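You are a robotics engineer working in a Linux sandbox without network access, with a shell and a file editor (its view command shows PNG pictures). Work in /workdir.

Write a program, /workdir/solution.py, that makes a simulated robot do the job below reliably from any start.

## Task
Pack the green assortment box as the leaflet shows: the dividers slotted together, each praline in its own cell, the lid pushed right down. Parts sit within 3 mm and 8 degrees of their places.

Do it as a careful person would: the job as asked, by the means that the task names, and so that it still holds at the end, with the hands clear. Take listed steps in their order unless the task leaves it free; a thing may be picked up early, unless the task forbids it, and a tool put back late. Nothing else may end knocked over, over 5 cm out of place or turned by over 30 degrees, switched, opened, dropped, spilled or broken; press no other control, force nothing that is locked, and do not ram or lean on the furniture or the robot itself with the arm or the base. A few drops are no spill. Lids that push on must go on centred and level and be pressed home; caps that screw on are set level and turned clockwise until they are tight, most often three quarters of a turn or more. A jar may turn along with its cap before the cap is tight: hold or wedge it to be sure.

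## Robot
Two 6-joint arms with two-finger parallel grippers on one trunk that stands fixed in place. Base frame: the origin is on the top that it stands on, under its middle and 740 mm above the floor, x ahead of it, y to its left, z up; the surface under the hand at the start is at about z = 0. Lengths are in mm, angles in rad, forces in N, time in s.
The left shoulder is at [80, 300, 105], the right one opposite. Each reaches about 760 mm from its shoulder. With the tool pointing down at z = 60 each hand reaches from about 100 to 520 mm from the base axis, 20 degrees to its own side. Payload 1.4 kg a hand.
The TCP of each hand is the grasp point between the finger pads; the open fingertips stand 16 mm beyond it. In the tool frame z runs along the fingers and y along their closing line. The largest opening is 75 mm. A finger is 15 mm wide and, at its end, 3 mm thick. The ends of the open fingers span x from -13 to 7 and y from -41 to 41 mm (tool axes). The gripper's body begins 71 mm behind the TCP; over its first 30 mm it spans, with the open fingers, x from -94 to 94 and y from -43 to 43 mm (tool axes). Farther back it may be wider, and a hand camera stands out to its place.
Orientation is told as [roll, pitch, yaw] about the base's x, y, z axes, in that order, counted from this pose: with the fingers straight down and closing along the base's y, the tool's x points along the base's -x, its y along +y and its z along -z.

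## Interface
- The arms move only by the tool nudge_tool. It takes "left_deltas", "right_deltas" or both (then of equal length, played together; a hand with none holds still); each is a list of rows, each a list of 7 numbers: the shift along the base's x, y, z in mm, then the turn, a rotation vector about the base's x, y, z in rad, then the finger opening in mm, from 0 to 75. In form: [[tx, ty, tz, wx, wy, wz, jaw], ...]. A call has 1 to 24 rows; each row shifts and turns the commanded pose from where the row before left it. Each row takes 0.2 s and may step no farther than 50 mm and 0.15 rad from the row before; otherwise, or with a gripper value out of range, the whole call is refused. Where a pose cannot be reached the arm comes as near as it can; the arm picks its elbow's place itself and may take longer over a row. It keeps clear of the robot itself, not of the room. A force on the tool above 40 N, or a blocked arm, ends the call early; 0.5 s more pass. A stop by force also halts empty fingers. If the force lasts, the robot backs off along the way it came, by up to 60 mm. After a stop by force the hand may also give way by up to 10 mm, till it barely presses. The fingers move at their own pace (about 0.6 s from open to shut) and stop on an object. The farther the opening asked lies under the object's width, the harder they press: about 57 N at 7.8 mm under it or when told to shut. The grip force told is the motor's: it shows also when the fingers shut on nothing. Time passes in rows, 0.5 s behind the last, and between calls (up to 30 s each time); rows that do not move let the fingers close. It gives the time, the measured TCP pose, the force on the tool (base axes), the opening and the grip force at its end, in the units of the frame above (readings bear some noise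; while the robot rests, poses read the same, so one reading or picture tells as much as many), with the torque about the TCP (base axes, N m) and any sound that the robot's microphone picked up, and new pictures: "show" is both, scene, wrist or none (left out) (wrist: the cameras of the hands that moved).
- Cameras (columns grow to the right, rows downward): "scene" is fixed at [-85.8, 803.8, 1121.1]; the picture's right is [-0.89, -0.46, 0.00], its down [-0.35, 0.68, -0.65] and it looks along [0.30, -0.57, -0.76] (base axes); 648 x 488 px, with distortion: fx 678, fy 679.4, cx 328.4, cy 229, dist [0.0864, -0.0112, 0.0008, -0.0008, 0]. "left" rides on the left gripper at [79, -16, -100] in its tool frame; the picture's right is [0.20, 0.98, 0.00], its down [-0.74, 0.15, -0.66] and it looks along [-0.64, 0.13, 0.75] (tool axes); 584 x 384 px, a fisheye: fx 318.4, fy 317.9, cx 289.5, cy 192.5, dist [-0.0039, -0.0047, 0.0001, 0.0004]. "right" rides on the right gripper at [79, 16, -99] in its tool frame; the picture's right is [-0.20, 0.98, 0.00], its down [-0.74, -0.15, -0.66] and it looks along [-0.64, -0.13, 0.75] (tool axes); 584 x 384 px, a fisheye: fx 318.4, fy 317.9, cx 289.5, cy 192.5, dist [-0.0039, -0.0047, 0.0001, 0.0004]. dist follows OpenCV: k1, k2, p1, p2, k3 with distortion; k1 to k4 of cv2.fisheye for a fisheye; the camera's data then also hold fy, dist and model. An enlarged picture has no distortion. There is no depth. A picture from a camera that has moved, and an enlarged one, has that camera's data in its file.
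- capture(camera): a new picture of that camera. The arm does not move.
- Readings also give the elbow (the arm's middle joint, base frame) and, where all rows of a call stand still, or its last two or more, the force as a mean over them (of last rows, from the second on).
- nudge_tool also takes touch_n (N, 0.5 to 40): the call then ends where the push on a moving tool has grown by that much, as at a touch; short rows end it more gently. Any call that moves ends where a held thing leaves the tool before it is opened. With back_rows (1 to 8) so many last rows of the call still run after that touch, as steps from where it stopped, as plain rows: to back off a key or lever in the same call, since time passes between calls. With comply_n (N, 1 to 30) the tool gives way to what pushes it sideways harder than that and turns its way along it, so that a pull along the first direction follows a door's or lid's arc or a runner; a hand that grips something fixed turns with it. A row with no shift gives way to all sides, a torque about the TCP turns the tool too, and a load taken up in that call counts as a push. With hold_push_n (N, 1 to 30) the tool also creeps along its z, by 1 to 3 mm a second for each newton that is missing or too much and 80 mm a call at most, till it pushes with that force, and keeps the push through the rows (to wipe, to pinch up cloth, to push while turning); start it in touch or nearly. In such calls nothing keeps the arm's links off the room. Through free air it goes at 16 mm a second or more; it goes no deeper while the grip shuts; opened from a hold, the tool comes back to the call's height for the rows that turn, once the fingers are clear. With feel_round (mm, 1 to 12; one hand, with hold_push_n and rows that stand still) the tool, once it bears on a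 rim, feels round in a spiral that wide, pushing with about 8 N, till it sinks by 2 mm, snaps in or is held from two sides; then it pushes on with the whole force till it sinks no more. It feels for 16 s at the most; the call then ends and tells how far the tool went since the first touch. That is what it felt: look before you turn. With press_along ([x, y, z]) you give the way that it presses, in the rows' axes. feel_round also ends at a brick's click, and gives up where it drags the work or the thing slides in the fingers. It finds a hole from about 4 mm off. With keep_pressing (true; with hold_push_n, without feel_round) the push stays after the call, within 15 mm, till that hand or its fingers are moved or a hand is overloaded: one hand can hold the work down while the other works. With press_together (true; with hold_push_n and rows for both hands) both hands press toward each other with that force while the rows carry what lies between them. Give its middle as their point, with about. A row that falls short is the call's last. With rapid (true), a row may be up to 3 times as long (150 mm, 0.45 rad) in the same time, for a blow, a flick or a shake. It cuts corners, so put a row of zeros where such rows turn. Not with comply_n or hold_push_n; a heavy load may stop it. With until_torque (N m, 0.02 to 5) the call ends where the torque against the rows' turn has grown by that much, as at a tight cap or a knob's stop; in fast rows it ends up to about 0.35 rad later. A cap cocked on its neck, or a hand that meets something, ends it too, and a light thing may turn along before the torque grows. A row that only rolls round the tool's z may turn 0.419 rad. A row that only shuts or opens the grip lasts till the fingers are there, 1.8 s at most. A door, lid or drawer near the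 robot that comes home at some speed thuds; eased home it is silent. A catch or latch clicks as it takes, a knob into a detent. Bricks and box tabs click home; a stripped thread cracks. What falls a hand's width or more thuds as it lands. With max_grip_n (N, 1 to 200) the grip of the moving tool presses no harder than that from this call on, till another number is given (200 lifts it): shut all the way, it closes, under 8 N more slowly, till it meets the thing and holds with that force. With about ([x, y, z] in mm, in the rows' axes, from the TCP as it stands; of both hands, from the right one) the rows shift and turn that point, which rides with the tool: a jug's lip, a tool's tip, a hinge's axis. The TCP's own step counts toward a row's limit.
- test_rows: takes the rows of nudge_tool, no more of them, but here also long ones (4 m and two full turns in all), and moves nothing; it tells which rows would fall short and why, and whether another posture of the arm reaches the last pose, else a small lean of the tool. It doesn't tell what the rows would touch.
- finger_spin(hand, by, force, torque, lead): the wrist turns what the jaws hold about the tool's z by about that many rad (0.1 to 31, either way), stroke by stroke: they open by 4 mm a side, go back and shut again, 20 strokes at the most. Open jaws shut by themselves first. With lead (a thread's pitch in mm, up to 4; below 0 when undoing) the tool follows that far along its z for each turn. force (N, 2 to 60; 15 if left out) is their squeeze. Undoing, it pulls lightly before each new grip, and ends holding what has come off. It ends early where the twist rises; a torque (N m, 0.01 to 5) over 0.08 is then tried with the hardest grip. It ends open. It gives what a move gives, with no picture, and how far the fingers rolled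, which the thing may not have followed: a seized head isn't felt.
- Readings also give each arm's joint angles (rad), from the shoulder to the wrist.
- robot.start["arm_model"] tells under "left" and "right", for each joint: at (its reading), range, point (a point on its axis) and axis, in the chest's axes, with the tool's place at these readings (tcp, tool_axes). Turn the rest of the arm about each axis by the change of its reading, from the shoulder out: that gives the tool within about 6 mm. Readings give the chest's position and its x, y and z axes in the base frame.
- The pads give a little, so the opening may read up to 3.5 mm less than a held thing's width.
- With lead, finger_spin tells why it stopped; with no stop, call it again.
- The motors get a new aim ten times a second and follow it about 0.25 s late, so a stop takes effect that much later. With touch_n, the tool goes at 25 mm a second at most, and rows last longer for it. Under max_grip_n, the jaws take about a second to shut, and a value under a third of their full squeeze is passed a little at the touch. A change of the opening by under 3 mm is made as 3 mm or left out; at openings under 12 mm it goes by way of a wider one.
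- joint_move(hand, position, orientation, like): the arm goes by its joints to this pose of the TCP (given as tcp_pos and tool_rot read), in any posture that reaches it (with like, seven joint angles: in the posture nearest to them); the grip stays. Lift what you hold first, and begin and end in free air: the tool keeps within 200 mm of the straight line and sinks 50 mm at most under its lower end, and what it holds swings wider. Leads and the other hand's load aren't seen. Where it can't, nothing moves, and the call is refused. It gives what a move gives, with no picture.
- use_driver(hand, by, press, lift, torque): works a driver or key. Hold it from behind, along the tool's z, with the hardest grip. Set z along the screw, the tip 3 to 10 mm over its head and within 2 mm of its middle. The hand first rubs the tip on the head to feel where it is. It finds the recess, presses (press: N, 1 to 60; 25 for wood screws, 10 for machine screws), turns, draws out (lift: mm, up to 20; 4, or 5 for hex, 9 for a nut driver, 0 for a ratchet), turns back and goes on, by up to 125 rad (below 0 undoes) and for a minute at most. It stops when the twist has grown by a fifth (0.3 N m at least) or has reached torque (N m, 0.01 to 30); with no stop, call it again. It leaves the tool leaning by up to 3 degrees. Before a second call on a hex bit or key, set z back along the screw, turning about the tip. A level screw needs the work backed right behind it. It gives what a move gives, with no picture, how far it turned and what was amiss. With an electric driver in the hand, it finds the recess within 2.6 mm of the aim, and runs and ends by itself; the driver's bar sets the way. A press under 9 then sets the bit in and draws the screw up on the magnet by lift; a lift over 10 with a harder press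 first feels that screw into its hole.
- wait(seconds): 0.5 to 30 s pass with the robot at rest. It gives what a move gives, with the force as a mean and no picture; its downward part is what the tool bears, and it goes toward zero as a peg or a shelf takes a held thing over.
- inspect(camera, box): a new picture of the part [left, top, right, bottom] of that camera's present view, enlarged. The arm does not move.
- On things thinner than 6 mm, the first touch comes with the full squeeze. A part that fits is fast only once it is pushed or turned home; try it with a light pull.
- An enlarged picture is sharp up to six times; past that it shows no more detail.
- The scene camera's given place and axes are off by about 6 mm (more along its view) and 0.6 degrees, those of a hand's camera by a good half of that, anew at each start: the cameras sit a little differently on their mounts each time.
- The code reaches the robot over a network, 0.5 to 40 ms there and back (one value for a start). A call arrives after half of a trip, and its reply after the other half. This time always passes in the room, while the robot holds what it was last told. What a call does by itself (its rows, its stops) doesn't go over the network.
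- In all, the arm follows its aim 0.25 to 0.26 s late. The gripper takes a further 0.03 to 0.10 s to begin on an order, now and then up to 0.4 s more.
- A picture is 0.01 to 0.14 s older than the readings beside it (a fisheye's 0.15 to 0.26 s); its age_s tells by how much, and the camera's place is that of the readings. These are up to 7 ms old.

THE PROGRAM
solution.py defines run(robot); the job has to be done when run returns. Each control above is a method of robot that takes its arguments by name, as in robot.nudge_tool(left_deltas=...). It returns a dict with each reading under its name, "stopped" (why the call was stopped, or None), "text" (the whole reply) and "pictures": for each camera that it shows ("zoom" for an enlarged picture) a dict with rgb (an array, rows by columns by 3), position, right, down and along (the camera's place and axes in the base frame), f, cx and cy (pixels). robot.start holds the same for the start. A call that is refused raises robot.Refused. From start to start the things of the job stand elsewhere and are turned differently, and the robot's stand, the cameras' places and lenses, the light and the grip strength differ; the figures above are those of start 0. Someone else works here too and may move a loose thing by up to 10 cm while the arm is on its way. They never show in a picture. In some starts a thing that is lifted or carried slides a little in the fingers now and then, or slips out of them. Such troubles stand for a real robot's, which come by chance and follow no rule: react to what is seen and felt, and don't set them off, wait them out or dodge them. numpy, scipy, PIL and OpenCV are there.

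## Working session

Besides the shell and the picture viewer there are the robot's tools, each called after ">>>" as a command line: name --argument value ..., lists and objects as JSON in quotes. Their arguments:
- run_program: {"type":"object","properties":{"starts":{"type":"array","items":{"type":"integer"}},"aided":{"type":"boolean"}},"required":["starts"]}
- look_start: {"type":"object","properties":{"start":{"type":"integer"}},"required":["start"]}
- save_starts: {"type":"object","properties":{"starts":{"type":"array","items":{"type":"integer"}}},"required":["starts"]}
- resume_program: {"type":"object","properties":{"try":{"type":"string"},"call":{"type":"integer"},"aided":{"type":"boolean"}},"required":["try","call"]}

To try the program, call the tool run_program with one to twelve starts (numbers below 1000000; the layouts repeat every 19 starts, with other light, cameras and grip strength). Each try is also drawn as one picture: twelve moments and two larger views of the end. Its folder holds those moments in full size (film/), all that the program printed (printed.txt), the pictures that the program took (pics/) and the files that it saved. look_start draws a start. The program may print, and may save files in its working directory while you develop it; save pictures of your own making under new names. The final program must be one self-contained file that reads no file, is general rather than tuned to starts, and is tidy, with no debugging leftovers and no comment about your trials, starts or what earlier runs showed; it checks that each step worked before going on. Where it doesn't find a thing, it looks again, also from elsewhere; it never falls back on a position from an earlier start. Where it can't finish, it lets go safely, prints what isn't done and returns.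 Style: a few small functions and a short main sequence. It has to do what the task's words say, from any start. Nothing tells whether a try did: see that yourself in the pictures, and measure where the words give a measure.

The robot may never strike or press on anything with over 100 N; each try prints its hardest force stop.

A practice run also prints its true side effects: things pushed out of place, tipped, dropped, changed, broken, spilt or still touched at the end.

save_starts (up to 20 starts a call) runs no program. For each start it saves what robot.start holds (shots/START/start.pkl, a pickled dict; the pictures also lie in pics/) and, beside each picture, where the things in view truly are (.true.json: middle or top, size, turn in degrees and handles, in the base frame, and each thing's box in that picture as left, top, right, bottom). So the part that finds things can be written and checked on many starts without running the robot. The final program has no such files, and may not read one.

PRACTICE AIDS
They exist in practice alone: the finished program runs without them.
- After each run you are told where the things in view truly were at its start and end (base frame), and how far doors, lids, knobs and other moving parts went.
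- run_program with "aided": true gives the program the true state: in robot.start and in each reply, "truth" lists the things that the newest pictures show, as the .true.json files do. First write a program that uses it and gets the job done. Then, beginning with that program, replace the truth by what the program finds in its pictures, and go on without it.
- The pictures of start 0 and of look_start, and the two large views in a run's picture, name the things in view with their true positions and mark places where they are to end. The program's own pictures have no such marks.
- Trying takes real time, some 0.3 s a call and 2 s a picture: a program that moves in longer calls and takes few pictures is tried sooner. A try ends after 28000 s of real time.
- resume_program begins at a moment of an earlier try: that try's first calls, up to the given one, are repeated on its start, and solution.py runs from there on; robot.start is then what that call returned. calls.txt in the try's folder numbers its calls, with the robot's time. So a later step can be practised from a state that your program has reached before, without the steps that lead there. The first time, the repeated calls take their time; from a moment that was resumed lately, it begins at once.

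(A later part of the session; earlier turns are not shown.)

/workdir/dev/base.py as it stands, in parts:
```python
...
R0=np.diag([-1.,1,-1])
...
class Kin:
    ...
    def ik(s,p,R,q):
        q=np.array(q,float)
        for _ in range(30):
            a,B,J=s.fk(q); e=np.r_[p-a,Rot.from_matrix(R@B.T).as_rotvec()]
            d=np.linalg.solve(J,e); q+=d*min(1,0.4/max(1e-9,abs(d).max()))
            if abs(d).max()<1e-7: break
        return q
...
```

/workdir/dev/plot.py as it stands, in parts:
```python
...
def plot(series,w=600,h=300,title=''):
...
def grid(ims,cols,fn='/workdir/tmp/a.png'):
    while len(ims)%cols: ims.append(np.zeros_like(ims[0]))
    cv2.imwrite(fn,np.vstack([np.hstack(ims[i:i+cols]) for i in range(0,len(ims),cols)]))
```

View /workdir/tmp/b.png

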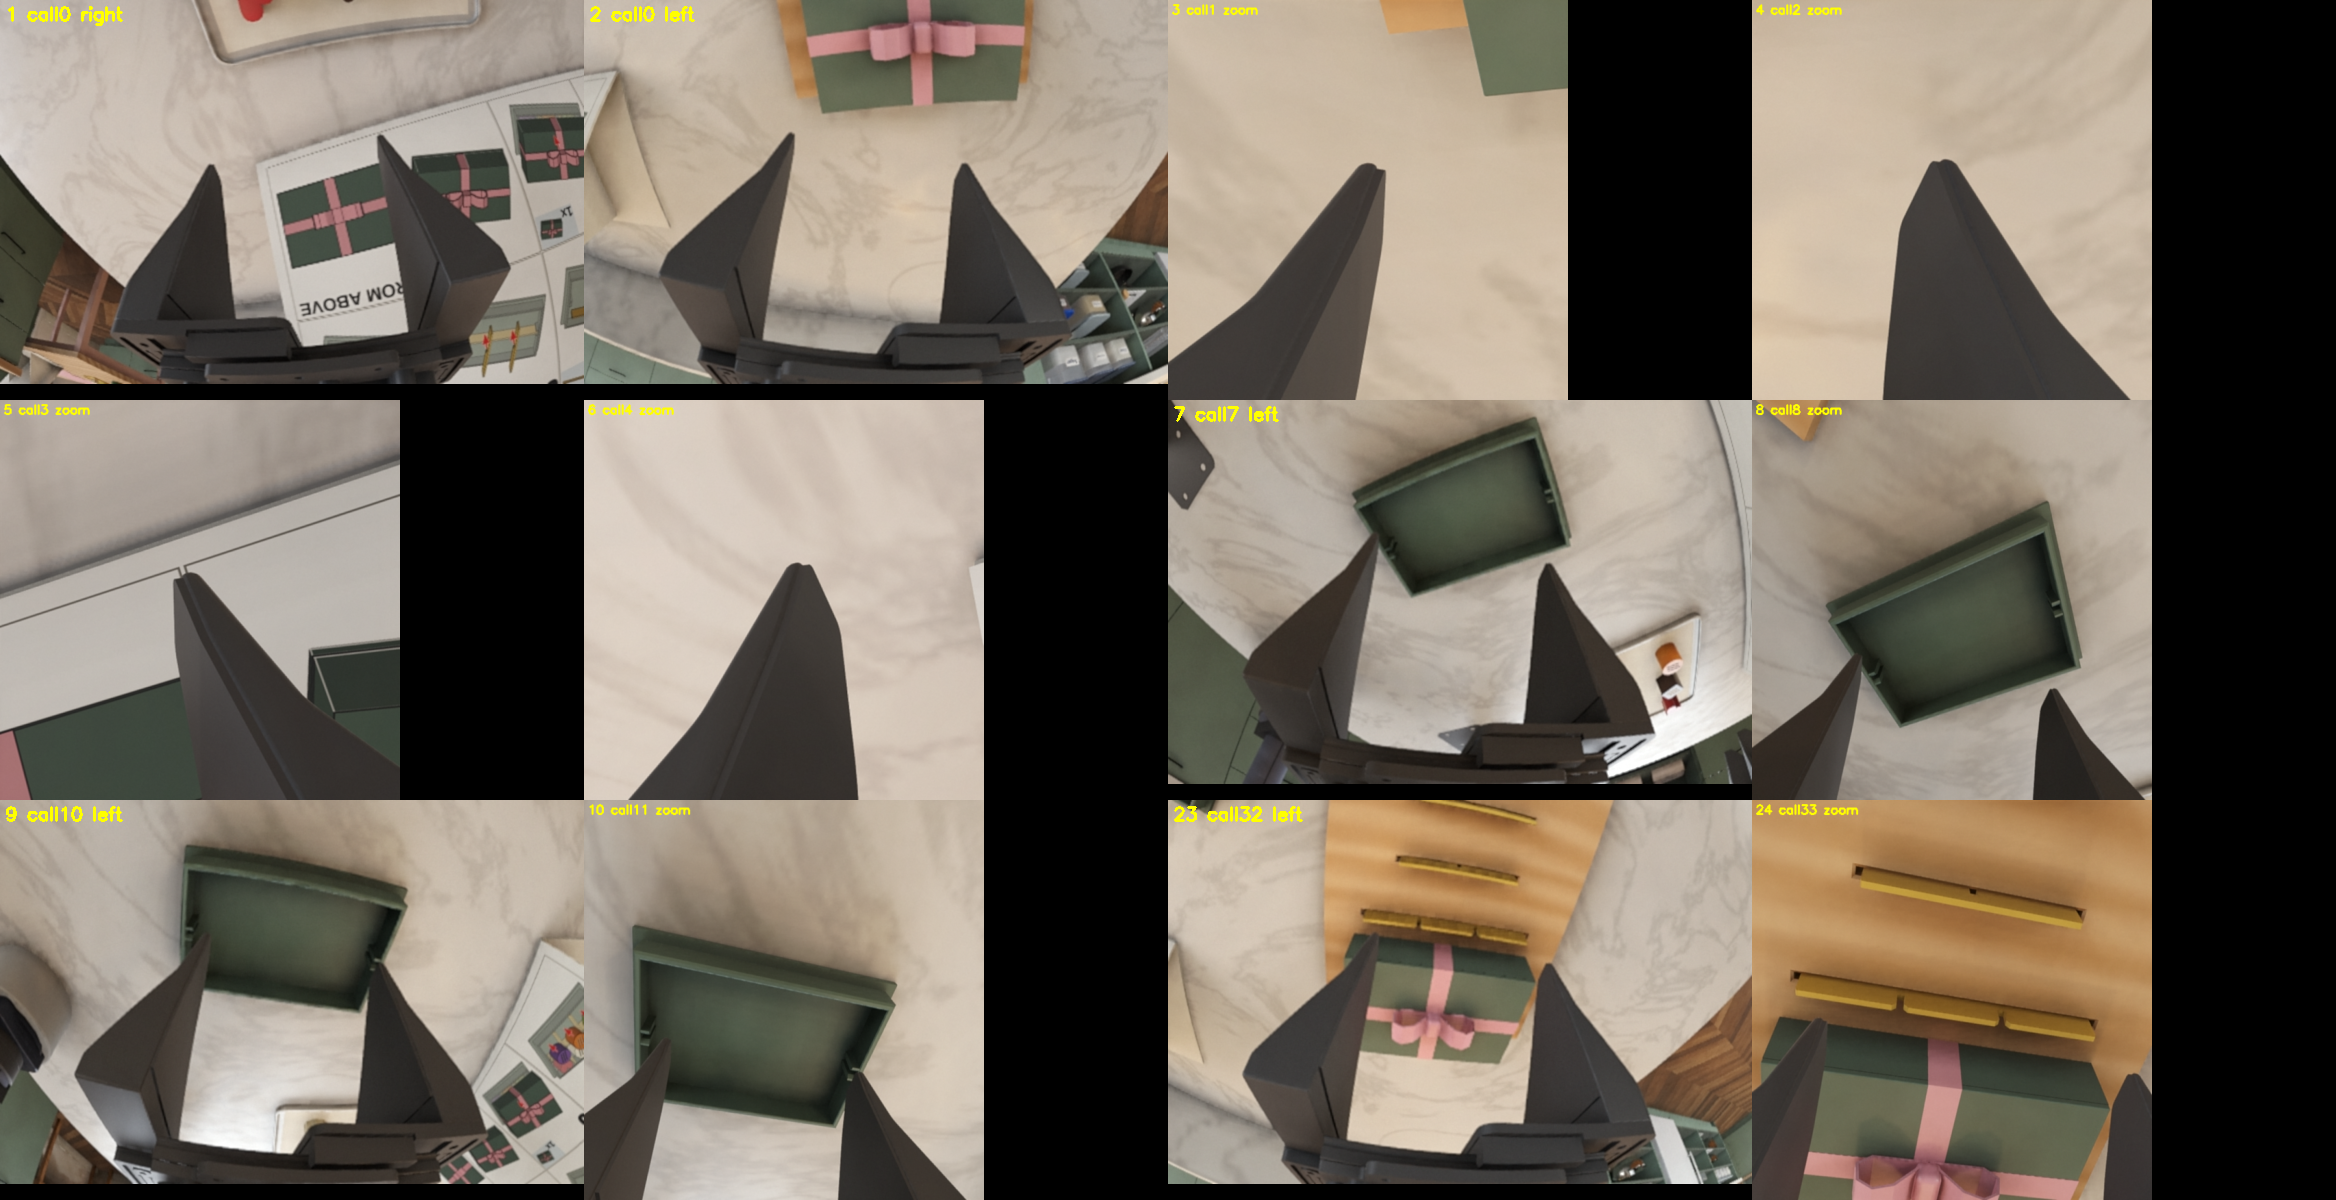

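View /workdir/tmp/a.png

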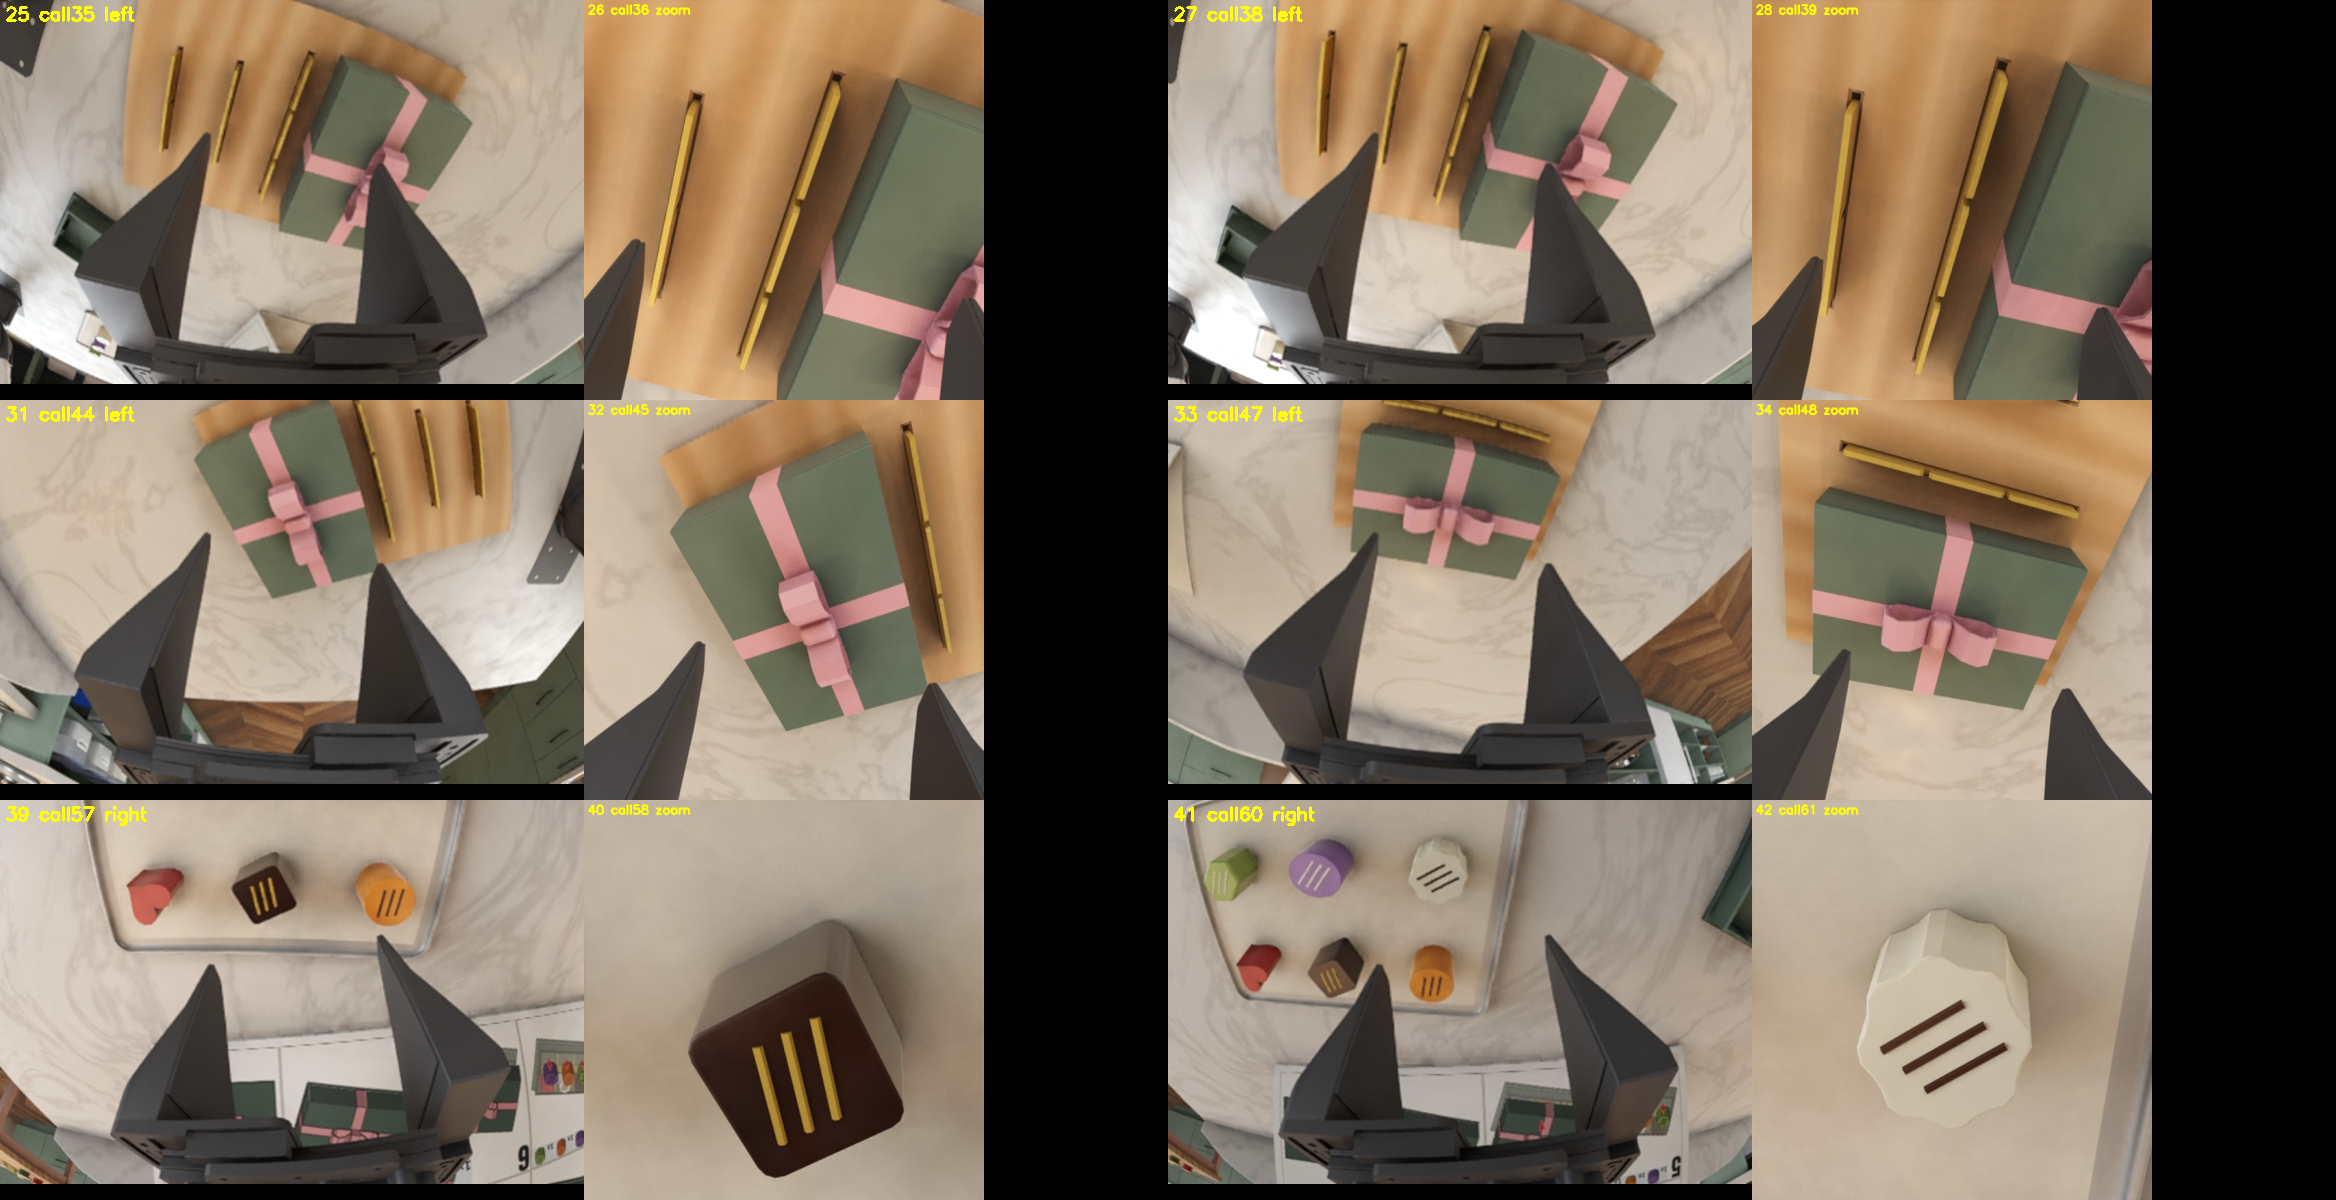

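```bash
cd /workdir; cat dev/ws.py | head -40; python3 - <<'E'
import pickle,sys
sys.path.insert(0,'dev')
from base import *
s=pickle.load(open('shots/0/start.pkl','rb'))
print(s.keys()); print(s['arm_model']['left'])
K=Kin(s,'left')
for r in (90,110,130,160,200,260,360):
  for z in (25,60,100,150):
    q=K.ik(np.array([60+r,300,z]),R0,K.at); print(r,z,q,end=' | ')
  print()
log=pickle.load(open('runs/010_start14/log.pkl','rb'))
for n,k,o in log[5:9]: print(n,k,o['text'][:900],'\n')
import json,glob
for i in range(19):
    T={}
    for f in glob.glob(f'shots/{i}/**/*.true.json',recursive=True):
        d=json.load(open(f)); d=d if isinstance(d,list) else d.get('things',d)
        for t in d: T[t['name']]=t
    print(i,[ (n[-4:],T[n]['centre'][:2],T[n]['yaw'],T[n]['tilt']) for n in ('assortment box','divider rack','praline tray','assortment box lid') if n in T])
E
```

```text
import sys; sys.path.insert(0,'/workdir/dev')
from base import *
st=pickle.load(open('shots/0/start.pkl','rb')); K=Kin(st,'left')
for tilt in (0,5,10,20):
  print('tilt',tilt)
  for r in range(120,600,30):
    ok=[]
    for z in range(15,300,5):
        q=K.ik(np.array([60+r,300,z]),rpy([0,-np.radians(tilt),0]),K.at)
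        p,R,J=K.fk(q)
        if np.linalg.norm(p-[60+r,300,z])<.5 and (q>K.rng[:,0]).all() and (q<K.rng[:,1]).all(): ok.append(z)
    print(r,(min(ok),max(ok)) if ok else None,end='; ')
  print()
import json
for s in range(19):
    t={x['name']:x for x in json.load(open(f'shots/{s}/pics/000_scene.true.json'))['things']}
    b=np.array(t['assortment box']['centre'][:2]); l=np.array(t['assortment box lid']['centre'][:2])
    f=lambda b,y:(int(np.hypot(*(b-[60,y]))),int(np.degrees(np.arctan2(b[1]-y,b[0]-60))))
    print(s,'box L',f(b,300),'R',f(b,-300),'yaw',t['assortment box']['yaw'],'lid',f(l,300),t['assortment box lid']['yaw'])
dict_keys(['stopped', 'text', 'time', 'left_tcp_pos', 'left_tool_rot', 'left_contact_force', 'left_wrist_torque', 'left_finger_gap', 'left_grasp_force', 'left_joint angles', 'left_elbow', 'right_tcp_pos', 'right_tool_rot', 'right_contact_force', 'right_wrist_torque', 'right_finger_gap', 'right_grasp_force', 'right_joint angles', 'right_elbow', 'chest position', 'chest axes', 'pictures', 'arm_model'])
{'at': [0.011, 0.43214, 0.0, 1.33326, 1.36764, 1.55125, 0.02042], 'range': [[-2.58309, 3.01942], [-1.53589, 2.05949], [0.0, 0.0], [0.03491, 3.05433], [-1.53589, 1.53589], [0.03491, 3.10669], [-2.05949, 2.05949]], 'point': [[60.0, 300.0, -40.9], [80.0, 299.8, 0.0], [80.0, 299.8, 0.0], [190.6, 298.5, 239.8], [442.5, 295.8, 251.2], [482.7, 295.4, 177.6], [443.5, 295.1, 141.9]], 'axis': [[0.0, 0.0, -1.0], [0.0109, 0.9999, 0.0], [0.0, 0.0, 0.0], [0.0109, 0.9999, 0.0], [0.0109, 0.9999, 0.0], [0.9999, -0.0109, 0.0085], [-0.0083, 0.0197, 0.9998]], 'slides': [False, False, False, False, False, False, False], 'tcp': [400.6, 292.1, 10.6], 'tool_axes': [[-0.9999, -0.0095, -0.0081], [-0.0094, 0.9998, -0.0198], [0.0083, -0.0197, -0.9998]]}
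90 25 [-0.   -0.51  2.6   1.05  1.57 -0.  ] | 90 60 [-0.   -0.54  2.48  1.21  1.57 -0.  ] | 90 100 [-0.   -0.55  2.32  1.37  1.57 -0.  ] | 90 150 [-0.   -0.52  2.11  1.56  1.57 -0.  ] | 
110 25 [-0.   -0.41  2.55  1.    1.57 -0.  ] | 110 60 [-0.   -0.45  2.43  1.16  1.57 -0.  ] | 110 100 [-0.   -0.46  2.28  1.33  1.57 -0.  ] | 110 150 [-0.   -0.45  2.07  1.52  1.57 -0.  ] | 
130 25 [-0.   -0.31  2.49  0.96  1.57 -0.  ] | 130 60 [-0.   -0.36  2.38  1.12  1.57 -0.  ] | 130 100 [-0.   -0.38  2.23  1.29  1.57 -0.  ] | 130 150 [-0.   -0.37  2.02  1.49  1.57 -0.  ] | 
160 25 [-0.   -0.18  2.4   0.93  1.57 -0.  ] | 160 60 [-0.   -0.23  2.29  1.08  1.57 -0.  ] | 160 100 [-0.   -0.26  2.15  1.25  1.57 -0.  ] | 160 150 [-0.   -0.25  1.95  1.45  1.57 -0.  ] | 
200 25 [-0.   -0.02  2.26  0.91  1.57 -0.  ] | 200 60 [-0.   -0.07  2.16  1.06  1.57 -0.  ] | 200 100 [-0.   -0.1   2.02  1.22  1.57 -0.  ] | 200 150 [-0.   -0.1   1.82  1.42  1.57 -0.  ] | 
260 25 [-0.    0.2   2.01  0.93  1.57 -0.  ] | 260 60 [-0.    0.15  1.92  1.07  1.57 -0.  ] | 260 100 [-0.    0.13  1.79  1.23  1.57 -0.  ] | 260 150 [-0.    0.12  1.59  1.42  1.57 -0.  ] | 
360 25 [-0.    0.56  1.51  1.08  1.57 -0.  ] | 360 60 [-0.    0.53  1.41  1.2   1.57 -0.  ] | 360 100 [-0.    0.52  1.26  1.36  1.57 -0.  ] | 360 150 [-0.    0.56  1.01  1.58  1.57 -0.  ] | 
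nudge_tool {'left_deltas': [[-25.075000000000003, -23.075000000000003, 0.10000000000000142, 0.0054545160067552, -6.962866244355988e-05, -0.12673191032542822, 75.0], [-25.075000000000003, -23.075000000000003, 0.10000000000000142, 0.0054545160067552, -6.962866244355988e-05, -0.12673191032542822, 75.0], [-25.075000000000003, -23.075000000000003, 0.10000000000000142, 0.0054545160067552, -6.962866244355988e-05, -0.12673191032542822, 75.0], [-25.075000000000003, -23.075000000000003, 0.10000000000000142, 0.0054545160067552, -6.962866244355988e-05, -0.12673191032542822, 75.0], [0, 0, 0, 0, 0, 0, 75.0]]} time: 1.7
left_tcp_pos: [297.8, 198.3, 118.9]
left_tool_rot: [-0.019, 0.033, -0.485]
left_contact_force: [5.4, -2.9, 2.1]
left_wrist_torque: [-0.05, 0.12, 0.07]
left_finger_gap: 75.0
left_grasp_force: 0.0
left_joint angles: [0.407, 0.147, 0.0, 1.698, 1.33, 1.553, -0.079]
left_elbow: [113.9, 277.0, 366.0]
right_tcp_pos: [399.6, -292.4, 125.6]
right_tool_rot: [0.021, 0.004, 0.0]
right_contact_force: [-0.4, -0.1, 0.0]
right_wrist_torque: [0.0, 0.03, 0.0]
right_finger_gap: 75.0
right_grasp_force: 0.1
right_joint angles: [0.01, 0.443, 0.0, 1.281, 1.421, 1.55, 0.01]
right_elbow: [193.0, -298.9, 344.0]
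left joints allow a turn about the tool's z of: [2.094, -2.269]
chest position: [0.0, -0.0, 104.8]
chest axes: [[1.0, 0.0, 0.0], [0.0, 1.0, 0.0], [0.0, 0.0, 1.0]] 

nudge_tool {'left_deltas': [[-5.214285714285714, -10.214285714285714, -2.142857142857143, 2.739031956893485e-19, -3.520101143976934e-19, -0.13571428571428573, 75.0], [-5.214285714285714, -10.214285714285714, -2.142857142857143, 2.739031956893485e-19, -3.520101143976934e-19, -0.13571428571428573, 75.0], [-5.214285714285714, -10.214285714285714, -2.142857142857143, 2.739031956893485e-19, -3.520101143976934e-19, -0.13571428571428573, 75.0], [-5.214285714285714, -10.214285714285714, -2.142857142857143, 2.739031956893485e-19, -3.520101143976934e-19, -0.13571428571428573, 75.0], [-5.214285714285714, -10.214285714285714, -2.142857142857143, 2.739031956893485e-19, -3.520101143976934e-19, -0.13571428571428573, 75.0], [-5.214285714285714, -10.214285714285714, -2.142857142857143, 2.739031956893485e-19, -3.520101143976934e-19, -0.13571428571428573, 75.0], [-5.214285714285714, -10.214285714285714, -2.142857142857143, 2.739031956893485e-19, -3.520101143976934e-19, -0.13571428571428573, 75.0], [-5.214285714285714, -10.214285714285714, -2.142857142857143, 2.739031956893485e-19, -3.520101143976934e-19, -0.13571428571428573, 75.0], [-5.214285714285714, -10.214285714285714, -2.142857142857143, 2.739031956893485e-19, -3.520101143976934e-19, -0.13571428571428573, 75.0], [-5.214285714285714, -10.214285714285714, -2.142857142857143, 2.739031956893485e-19, -3.520101143976934e-19, -0.13571428571428573, 75.0], [-5.214285714285714, -10.214285714285714, -2.142857142857143, 2.739031956893485e-19, -3.520101143976934e-19, -0.13571428571428573, 75.0], [-5.214285714285714, -10.214285714285714, -2.142857142857143, 2.739031956893485e-19, -3.520101143976934e-19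, -0.13571428571428573, 75.0], [-5.214285714285714, -10.214285714285714, -2.142857142857143, 2.739031956893485e-19, -3.520101143976934e-19, -0.13571428571428573, 75.0], [-5.214285714285714, -10.214285714285714, -2.142857142857143, 2.739031956893485e-19, -3.520101143976934e-19, -0.13571428571428573, 75.0], [0, 0, 0, 0, 0, 0, 75.0]]} time: 5.2
left_tcp_pos: [225.8, 57.7, 93.4]
left_tool_rot: [-0.014, -0.016, -2.375]
left_contact_force: [1.5, -3.3, 2.4]
left_wrist_torque: [0.04, 0.13, 0.13]
left_finger_gap: 75.0
left_grasp_force: 0.0
left_joint angles: [1.103, 0.136, 0.0, 1.803, 1.211, 1.552, -1.272]
left_elbow: [84.9, 250.0, 367.1]
right_tcp_pos: [399.6, -292.4, 125.6]
right_tool_rot: [0.021, 0.004, 0.0]
right_contact_force: [-0.4, 0.0, 0.0]
right_wrist_torque: [0.0, 0.03, -0.04]
right_finger_gap: 75.0
right_grasp_force: 0.2
right_joint angles: [0.01, 0.443, 0.0, 1.281, 1.421, 1.55, 0.01]
right_elbow: [193.0, -298.9, 344.0]
left joints allow a turn about the tool's z of: [0.698, -3.491]
chest position: [0.0, -0.0, 104.8]
chest axes: [[1.0, 0.0, 0.0], [0.0, 1.0, 0.0], [0.0, 0.0, 1.0]] 

capture {'camera': 'left'} taken 

inspect {'camera': 'left', 'box': [145, 0, 436, 211]} 1.60 times; it has an f, cx and cy of its own 

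0 [(' box', [309.0, -24.0], -22.0, 0), ('rack', [281.0, 319.0], -85.0, 0), ('tray', [306.0, -233.0], -90.0, 0), (' lid', [366.0, 378.0], 8.0, 6)]
1 [(' box', [268.0, 1.0], 126.0, 0), ('rack', [306.0, 287.0], -106.0, 0), ('tray', [294.0, -227.0], -100.0, 0), (' lid', [425.0, 353.0], 76.0, 5)]
2 [(' box', [243.0, -128.0], -69.0, 0), ('rack', [256.0, 175.0], -94.0, 0), ('tray', [256.0, -335.0], -89.0, 0), (' lid', [340.0, 111.0], -103.0, 7)]
3 [(' box', [278.0, -2.0], -70.0, 0), ('rack', [278.0, 238.0], -73.0, 0), ('tray', [300.0, -236.0], -96.0, 0), (' lid', [342.0, 257.0], -73.0, 0)]
4 [(' box', [229.0, -77.0], -7.0, 0), ('rack', [306.0, 195.0], -90.0, 0), ('tray', [306.0, -295.0], -90.0, 0), (' lid', [372.0, 195.0], -90.0, 0)]
5 [(' box', [296.0, 121.0], -51.0, 0), ('rack', [285.0, 356.0], -99.0, 0), ('tray', [306.0, -145.0], -90.0, 0), (' lid', [396.0, 395.0], -3.0, 6)]
6 [(' box', [319.0, 54.0], 150.0, 0), ('rack', [276.0, 306.0], -118.0, 0), ('tray', [307.0, -173.0], -92.0, 0), (' lid', [334.0, 275.0], -118.0, 0)]
7 [(' box', [319.0, 69.0], 59.0, 0), ('rack', [286.0, 343.0], -82.0, 0), ('tray', [304.0, -140.0], -93.0, 0), (' lid', [351.0, 352.0], -82.0, 0)]
8 [(' box', [249.0, -59.0], -148.0, 0), ('rack', [243.0, 226.0], -83.0, 0), ('tray', [242.0, -293.0], -104.0, 0), (' lid', [327.0, 260.0], -72.0, 0)]
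9 [(' box', [280.0, -123.0], 119.0, 0), ('rack', [279.0, 166.0], -94.0, 0), ('tray', [306.0, -345.0], -90.0, 0), (' lid', [383.0, 229.0], -78.0, 6)]
10 [(' box', [267.0, 14.0], 130.0, 0), ('rack', [301.0, 287.0], -116.0, 0), ('tray', [300.0, -238.0], -96.0, 0), (' lid', [360.0, 259.0], -116.0, 0)]
11 [(' box', [239.0, -3.0], -72.0, 0), ('rack', [306.0, 245.0], -90.0, 0), ('tray', [298.0, -226.0], -96.0, 0), (' lid', [385.0, 166.0], -95.0, 6)]
12 [(' box', [304.0, 2.0], -47.0, 0), ('rack', [292.0, 267.0], -100.0, 0), ('tray', [306.0, -245.0], -90.0, 0), (' lid', [403.0, 298.0], -161.0, 8)]
13 [(' box', [325.0, 13.0], 78.0, 0), ('rack', [309.0, 254.0], -98.0, 0), ('tray', [301.0, -237.0], -97.0, 0), (' lid', [385.0, 175.0], -84.0, 6)]
14 [(' box', [227.0, 57.0], 171.0, 0), ('rack', [292.0, 284.0], -70.0, 0), ('tray', [305.0, -241.0], -91.0, 0), (' lid', [354.0, 306.0], -70.0, 0)]
15 [(' box', [258.0, 35.0], 5.0, 0), ('rack', [301.0, 240.0], -101.0, 0), ('tray', [306.0, -245.0], -90.0, 0), (' lid', [390.0, 200.0], 67.0, 0)]
16 [(' box', [305.0, 144.0], -19.0, 0), ('rack', [286.0, 385.0], -79.0, 0), ('tray', [306.0, -145.0], -90.0, 0), (' lid', [351.0, 398.0], -79.0, 0)]
17 [(' box', [218.0, 38.0], -129.0, 0), ('rack', [292.0, 262.0], -114.0, 0), ('tray', [302.0, -253.0], -92.0, 0), (' lid', [352.0, 235.0], -114.0, 0)]
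18 [(' box', [292.0, -5.0], -129.0, 0), ('rack', [290.0, 293.0], -96.0, 0), ('tray', [306.0, -245.0], -90.0, 0), (' lid', [401.0, 371.0], 144.0, 7)]
```

```bash
mkdir -p /workdir/src; cd /workdir; cat > src/a_geom.py <<'E'
import cv2
import numpy as np
from numpy.linalg import inv, norm
from scipy.spatial import ConvexHull
from scipy.spatial.transform import Rotation


# ---------------------------------------------------------------- poses

def pose(position=(0, 0, 0), turn=(0, 0, 0)):
    """4 x 4 pose from a position and a rotation vector."""
    T = np.eye(4)
    T[:3, :3] = Rotation.from_rotvec(turn).as_matrix()
    T[:3, 3] = position
    return T


def flat(x=0, y=0, z=0, yaw=0):
    return pose((x, y, z), (0, 0, yaw))


def twist(six):
    return pose(six[:3], six[3:])


def six_of(T):
    return np.r_[T[:3, 3], Rotation.from_matrix(T[:3, :3]).as_rotvec()]


def between(A, B):
    """Shift and turn, in base axes, that take pose A to pose B."""
    return np.r_[B[:3, 3] - A[:3, 3], Rotation.from_matrix(B[:3, :3] @ A[:3, :3].T).as_rotvec()]


def moved(T, six):
    out = pose(turn=six[3:]) @ T
    out[:3, 3] = T[:3, 3] + six[:3]
    return out


def apply(T, points):
    return np.asarray(points, float) @ T[:3, :3].T + T[:3, 3]


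def unit(v):
    return v / (norm(v, axis=-1, keepdims=True) + 1e-12)


def yaw_of(T):
    return np.arctan2(T[1, 0], T[0, 0])


def tilt_of(T):
    return np.arccos(np.clip(abs(T[2, 2]), 0, 1))


DOWN = pose(turn=(0, np.pi, 0))
E
cat > src/d_arm.py <<'E'


# ---------------------------------------------------------------- arms

PLAY = np.array([9, 26, 18, 24, 21, 18]) * 1e-3
SAG = np.array([0, 7, 3, 0, 0, 0]) * 1e-3
YIELD = np.array([.6, .8, .8, .65, .6, .7])


class Arm:
    def __init__(self, robot, side):
        self.robot, self.side = robot, side
        model = robot.start["arm_model"][side]
        chest = np.array(robot.start["chest position"])
        joints = [j for j, axis in enumerate(model["axis"]) if norm(axis) > 0.5]
        self.home = np.array(model["at"])[joints]
        self.range = np.array(model["range"])[joints]
        self.pivots = np.array(model["point"])[joints] + chest
        self.axes = unit(np.array(model["axis"])[joints])
        self.home_pose = pose(model["tcp"] + chest, Rotation.from_matrix(np.array(model["tool_axes"]).T).as_rotvec())
        self.q, self.jaw = self.home, 75.0
        self.breakaway = np.array([PLAY, PLAY])
        self.read(robot.start)
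        self.aim = self.tool

    def forward(self, q):
        T, pivots, axes = np.eye(4), [], []
        for pivot, axis, angle in zip(self.pivots, self.axes, q - self.home):
            pivots.append(apply(T, pivot))
            axes.append(T[:3, :3] @ axis)
            T = T @ pose(pivot, axis * angle) @ pose(-pivot)
        T = T @ self.home_pose
        return T, np.vstack([np.cross(axes, T[:3, 3] - pivots).T, np.transpose(axes)])

    def joints_for(self, T, q=None):
        q = self.q if q is None else q
        for _ in range(30):
            here, jacobian = self.forward(q)
            step = np.linalg.lstsq(jacobian, between(here, T), rcond=None)[0]
            q = q + step / max(1, abs(step).max() / 0.4)
            if abs(step).max() < 1e-5:
                break
        return q

    def read(self, reply):
        self.reply = reply
        turn = Rotation.from_euler("xyz", reply[self.side + "_tool_rot"]).as_rotvec()
        self.tool = pose(reply[self.side + "_tcp_pos"], turn) @ DOWN
        self.q = self.joints_for(self.tool)
        self.gap = reply[self.side + "_finger_gap"]
        self.force = np.array(reply[self.side + "_contact_force"])

    def play(self, path, **options):
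        rows = []
        for q in path:
            T = self.forward(np.clip(q - SAG, *self.range.T))[0]
            step = between(self.aim, T)
            count = int(max(norm(step[:3]) / 49, norm(step[3:]) / 0.148)) + 1
            rows += [[*map(float, step / count), float(self.jaw)]] * count
            self.aim = T
        for k in range(0, len(rows), 24):
            self.read(self.robot.nudge_tool(**{self.side + "_deltas": rows[k:k + 24]}, **options))
            if self.reply["stopped"]:
                print('STOP', self.reply["stopped"])

    def travel(self, *goals, pace=25):
        path, q, here = [], self.q, self.tool
        for goal in goals:
            step = between(here, goal)
            count = int(max(norm(step[:3]) / pace, norm(step[3:]) / 0.12)) + 1
            for k in range(count):
                last, q = q, self.joints_for(moved(here, step * (k + 1) / count), q)
                path.append(q + 0.9 * PLAY * np.clip((q - last) / 0.002, -1, 1))
            here = goal
        self.play(path + [path[-1], q])

    def settle(self, goal, within=0.4, hold=2):
        target = self.joints_for(goal)
        for it in range(14):
            miss = between(self.tool, goal) * [1, 1, .6, 30, 30, 50]
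            if norm(miss) < within:
                break
            jacobian = self.forward(self.q)[1] * np.array([1, 1, .6, 30, 30, 50])[:, None]
            wish, start = target - self.q, self.q
            wish = np.where(abs(wish) * norm(jacobian, axis=0) > within / 3, wish, 0)
            way, each = (wish > 0).astype(int), np.arange(6)
            y = YIELD if hold == 2 else YIELD * .65
            kick = np.sign(wish) * (self.breakaway[way, each] + 0.8 * abs(wish) / y)
            self.play([start + kick] * hold + [start + wish / 2])
            short = (0.8 * wish - (self.q - start)) * np.sign(wish) / y
            stuck = (wish != 0) & (abs(self.q - start) < 3e-4)
            self.breakaway[way, each] += 0.5 * np.clip(short, -0.2 * PLAY, 0.2 * PLAY) + stuck * 0.04 * PLAY
            self.trace.append((hold, it, wish, kick, self.q - start))
        return it, norm(miss)
E
cat > dev/rec.py <<'E'
import pickle, time
np.set_printoptions(precision=2,suppress=True,linewidth=170)
class Rec:
    def __init__(s,robot):
        s.r=robot; s.log=[('start',{},robot.start)]; s.start=robot.start; s.Refused=robot.Refused; s.last=dict(robot.start)
    def __getattr__(s,n):
        f=getattr(s.r,n)
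        def g(**k):
            o=f(**k); s.log.append((n,k,o)); s.last.update(o); return o
        return g
    def save(s): pickle.dump(s.log,open('log.pkl','wb'))
E
cat src/a_geom.py src/d_arm.py dev/rec.py > solution.py; cat >> solution.py <<'E'
def run(robot):
    r=Rec(robot); rng=np.random.default_rng(0); out={}
    for side,hold in (('left',2),('right',1)):
        A=Arm(r,side); A.trace=[]; sg=1 if side=='left' else -1
        if hold==1: A.breakaway*=1.3
        G=flat(250,sg*130,110,-sg*.7)@DOWN
        t0=time.time(); A.travel(G); print('travel',between(G,A.tool)*[1,1,1,57,57,57])
        res=[]
        for i in range(24):
            H=moved(G,rng.normal(size=6)*[3,3,3,.01,.01,.02]*(1 if i%3 else 5))
            if i%3==0: A.travel(H); print(' tr',between(H,A.tool)*[1,1,1,57,57,57]); G0=H
            else: H=moved(G0,rng.normal(size=6)*[2,2,2,.01,.01,.02])
            res.append(A.settle(H,hold=hold))
        print(side,hold,np.array(res).T,A.breakaway/PLAY,time.time()-t0,A.reply['time']); out[side]=A.trace
        A.travel(flat(300,sg*250,120)@DOWN)
        for k in range(2):
            rp=[300+10*k,sg*250,120]
            o=r.joint_move(hand=side,position=rp,orientation=[0,0,0],like=A.reply[side+'_joint angles']); A.read(o); print(o['time'],o[side+'_tcp_pos'],o[side+'_tool_rot'])
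            A.aim=flat(*rp)@DOWN; a=[]; q=A.q.copy()
            for s_ in (1,-1,1,-1):
                A.play([q+s_*2*PLAY]*4); a.append((A.q-q-s_*2*PLAY)*1e3)
            print('centre',np.mean(a,0),'half',(a[3]-a[2])/2)
        print(o['text'][-300:])
    pickle.dump(out,open('trace.pkl','wb')); r.save()
E
```

```text
(no output)
```

>>> run_program --starts '[3]' --aided true

```text
start 3: the program ran to its end; ended at 419 s after 384 calls; force stops 0; side effects: none; picture: runs/012_start3/film.png
truly, at the start (base frame, mm): assortment box middle [278.0, -2.0, 11.0], turned -70.0 degrees; long divider middle [283.0, 239.0, 14.0], turned -73.0 degrees; short divider middle [206.0, 217.0, 14.0], turned -73.0 degrees; short divider middle [245.0, 228.0, 14.0], turned -73.0 degrees; dark praline middle [333.0, -239.0, 16.0], turned -68.0 degrees; white praline middle [273.0, -173.0, 16.0], turned -136.0 degrees; raspberry praline middle [327.0, -299.0, 16.0], turned -51.0 degrees; pistachio praline middle [261.0, -293.0, 16.0], turned -102.0 degrees; orange praline middle [339.0, -180.0, 16.0], turned -85.0 degrees; violet praline middle [268.0, -233.0, 16.0], turned -119.0 degrees; assortment box lid middle [342.0, 257.0, 35.0], turned -73.0 degrees; praline tray middle [300.0, -236.0, 4.0], turned -96.0 degrees; divider rack middle [278.0, 238.0, 5.0], turned -73.0 degrees; leaflet middle [524.0, -21.0, 133.0], turned -90.0 degrees; roof rack middle [141.0, -270.0, -182.0], turned -90.0 degrees
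truly, at the end (base frame, mm): assortment box middle [278.0, -2.0, 11.0], turned -70.0 degrees; long divider middle [283.0, 239.0, 14.0], turned -73.0 degrees; short divider middle [206.0, 217.0, 14.0], turned -73.0 degrees; short divider middle [245.0, 228.0, 14.0], turned -73.0 degrees; dark praline middle [333.0, -239.0, 16.0], turned -68.0 degrees; white praline middle [273.0, -173.0, 16.0], turned -136.0 degrees; raspberry praline middle [327.0, -299.0, 16.0], turned -51.0 degrees; pistachio praline middle [261.0, -293.0, 16.0], turned -102.0 degrees; orange praline middle [339.0, -180.0, 16.0], turned -85.0 degrees; violet praline middle [268.0, -233.0, 16.0], turned -119.0 degrees; assortment box lid middle [342.0, 257.0, 35.0], turned -73.0 degrees; praline tray middle [300.0, -236.0, 4.0], turned -96.0 degrees; divider rack middle [278.0, 238.0, 5.0], turned -73.0 degrees; leaflet middle [524.0, -21.0, 133.0], turned -90.0 degrees; roof rack middle [141.0, -270.0, -182.0], turned -90.0 degrees
3]
 tr [-0.61  1.64  0.57  0.37  0.04  0.62]
 tr [ 0.53 -2.15  2.54 -0.71  0.14  0.01]
 tr [ 1.07 -1.16 -0.4  -0.67 -0.33 -0.35]
 tr [-3.24  1.84  3.71  0.11  0.03  0.36]
left 2 [[ 4.   10.    1.    6.    2.    7.   13.    5.    5.    4.   10.    4.    5.   13.    9.   13.    6.   13.   13.   13.    5.    3.    6.    7.  ]
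 [ 0.33  0.31  0.36  0.29  0.36  0.36  0.27  0.39  0.25  0.4   0.32  0.36  0.25  2.16  0.22  0.45  0.36  0.45  1.2   2.41  0.3   0.38  0.13  0.38]] [[0.98 0.71 1.06 1.16 1.44 0.9 ]
 [1.23 1.1  1.14 0.97 1.1  1.  ]] 150.0142321586609 221.2
224.1 [300.6, 251.4, 118.9] [0.009, -0.007, -0.005]
centre [ 1.32 -7.07 -3.47  3.12 -1.46  1.87] half [ 1.11 13.91 14.84 24.19 19.27  3.48]
230.8 [310.4, 249.7, 118.2] [-0.01, -0.017, -0.014]
centre [-0.83 -6.62 -5.96  5.51 -0.72 -2.23] half [ 6.15 11.7  11.75 29.22 20.53  7.98]
, 0.0, 0.2]
right_wrist_torque: [-0.01, -0.01, -0.01]
right_finger_gap: 75.0
right_grasp_force: 0.1
right_joint angles: [0.012, 0.445, 0.0, 1.286, 1.412, 1.55, 0.014]
right_elbow: [194.0, -297.7, 343.0]
chest position: [0.1, 0.1, 104.9]
chest axes: [[1.0, 0.0, 0.0], [0.0, 1.0, 0.0], [0.0, 0.0, 1.0]]
travel [-1.6   1.3   4.4   0.39 -0.2  -0.11]
 tr [ 2.15  1.09  1.78  0.08 -1.04 -0.38]
 tr [-2.64 -1.82  1.12  0.26  0.54  0.13]
 tr [ 3.05  2.14  0.82  0.84 -0.33  0.03]
 tr [-1.01 -1.15  4.04 -0.32 -0.92  0.07]
 tr [-2.27 -0.98  0.9   0.13  0.3   0.2 ]
 tr [-0.72 -0.59  1.51 -0.32 -0.42 -0.31]
 tr [ 2.34 -2.06 -0.15  0.26 -0.61  0.32]
 tr [-0.02  0.41  3.24  0.43  0.15  0.28]
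right 1 [[ 7.    2.    7.   12.    5.    2.    7.   10.    7.   13.    8.    4.    4.    3.    4.    8.    2.    4.   13.    6.    5.    9.   13.    4.  ]
 [ 0.31  0.3   0.38  0.25  0.35  0.21  0.38  0.21  0.4   0.94  0.17  0.32  0.31  0.38  0.33  0.34  0.19  0.14  0.83  0.14  0.34  0.19  1.93  0.4 ]] [[2.62 1.23 1.62 1.13 1.49 1.06]
 [1.67 1.58 1.24 1.43 1.43 1.02]] 114.07424306869507 403.6
406.5 [299.4, -251.1, 118.2] [-0.005, 0.0, -0.002]
centre [-1.81 -4.3  -0.82 -0.62 -0.3  -2.34] half [12.28 17.83 14.75 17.41 21.59 13.74]
413.2 [310.6, -248.1, 118.5] [0.014, -0.018, 0.01]
centre [-1.88 -5.47  4.01 -6.21  0.34 -2.33] half [11.68 14.1  12.53 23.65 19.43 13.99]
, -0.7, -2.6]
right_wrist_torque: [0.08, -0.08, 0.09]
right_finger_gap: 75.0
right_grasp_force: 0.1
right_joint angles: [0.169, 0.086, 0.0, 1.761, 1.276, 1.56, 0.159]
right_elbow: [102.1, -293.0, 368.0]
chest position: [0.1, 0.1, 104.9]
chest axes: [[1.0, 0.0, 0.0], [0.0, 1.0, 0.0], [0.0, 0.0, 1.0]]
```

```bash
cd /workdir; cat dev/plot.py | head -30; python3 - <<'E'
import pickle,sys
sys.path.insert(0,'dev')
from plot import *
import numpy as np
D=pickle.load(open('runs/012_start3/trace.pkl','rb'))
PLAY = np.array([9, 26, 18, 24, 21, 18])
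ims=[]
for s in D:
    W=np.array([t[2] for t in D[s]])*1e3;K=np.array([t[3] for t in D[s]])*1e3;M=np.array([t[4] for t in D[s]])*1e3
    for j in range(6):
        ims.append(plot([(K[:,j],M[:,j])],title=f'{s} j{j+1} moved vs kick',line=False) if 'line' in plot.__code__.co_varnames else plot([(K[:,j],M[:,j])],title=f'{s} j{j+1}'))
grid(ims,3)
E
```

```text
import cv2,numpy as np
COL=[(0,0,220),(0,150,0),(220,0,0),(0,160,220),(200,0,200),(160,160,0),(0,0,0)]
def plot(series,w=600,h=300,title=''):
    im=np.full((h,w,3),255,np.uint8)
    series=[(np.arange(len(s)),s) if not isinstance(s,tuple) else s for s in series]
    X=np.concatenate([s[0] for s in series]); Y=np.concatenate([s[1] for s in series])
    x0,x1,y0,y1=X.min(),X.max()+1e-9,Y.min(),Y.max()+1e-9
    f=lambda x,y:np.stack([45+(np.array(x)-x0)/(x1-x0)*(w-55),h-20-(np.array(y)-y0)/(y1-y0)*(h-40)],-1).round().astype(np.int32)
    def ticks(a,b):
        s=10**np.floor(np.log10((b-a)/2.5)); s*= 5 if (b-a)/s>18 else 2 if (b-a)/s>9 else 1
        return np.arange(np.ceil(a/s),b/s)*s
    for t in ticks(y0,y1): p=f(x0,t); cv2.line(im,(45,p[1]),(w,p[1]),(220,220,220)); cv2.putText(im,f'{t:.4g}',(0,p[1]+4),0,.4,(0,0,0))
    for t in ticks(x0,x1): p=f(t,y0); cv2.line(im,(p[0],0),(p[0],h-20),(220,220,220)); cv2.putText(im,f'{t:.4g}',(p[0]-10,h-5),0,.4,(0,0,0))
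    for i,(x,y) in enumerate(series):
        P=f(x,y); cv2.polylines(im,[P],False,COL[i%7],1,cv2.LINE_AA)
        if len(P)<150:
            for p in P: cv2.circle(im,tuple(p),2,COL[i%7],-1)
    cv2.putText(im,title,(50,14),0,.5,(0,0,0))
    return im
def grid(ims,cols,fn='/workdir/tmp/a.png'):
    while len(ims)%cols: ims.append(np.zeros_like(ims[0]))
    cv2.imwrite(fn,np.vstack([np.hstack(ims[i:i+cols]) for i in range(0,len(ims),cols)]))
```

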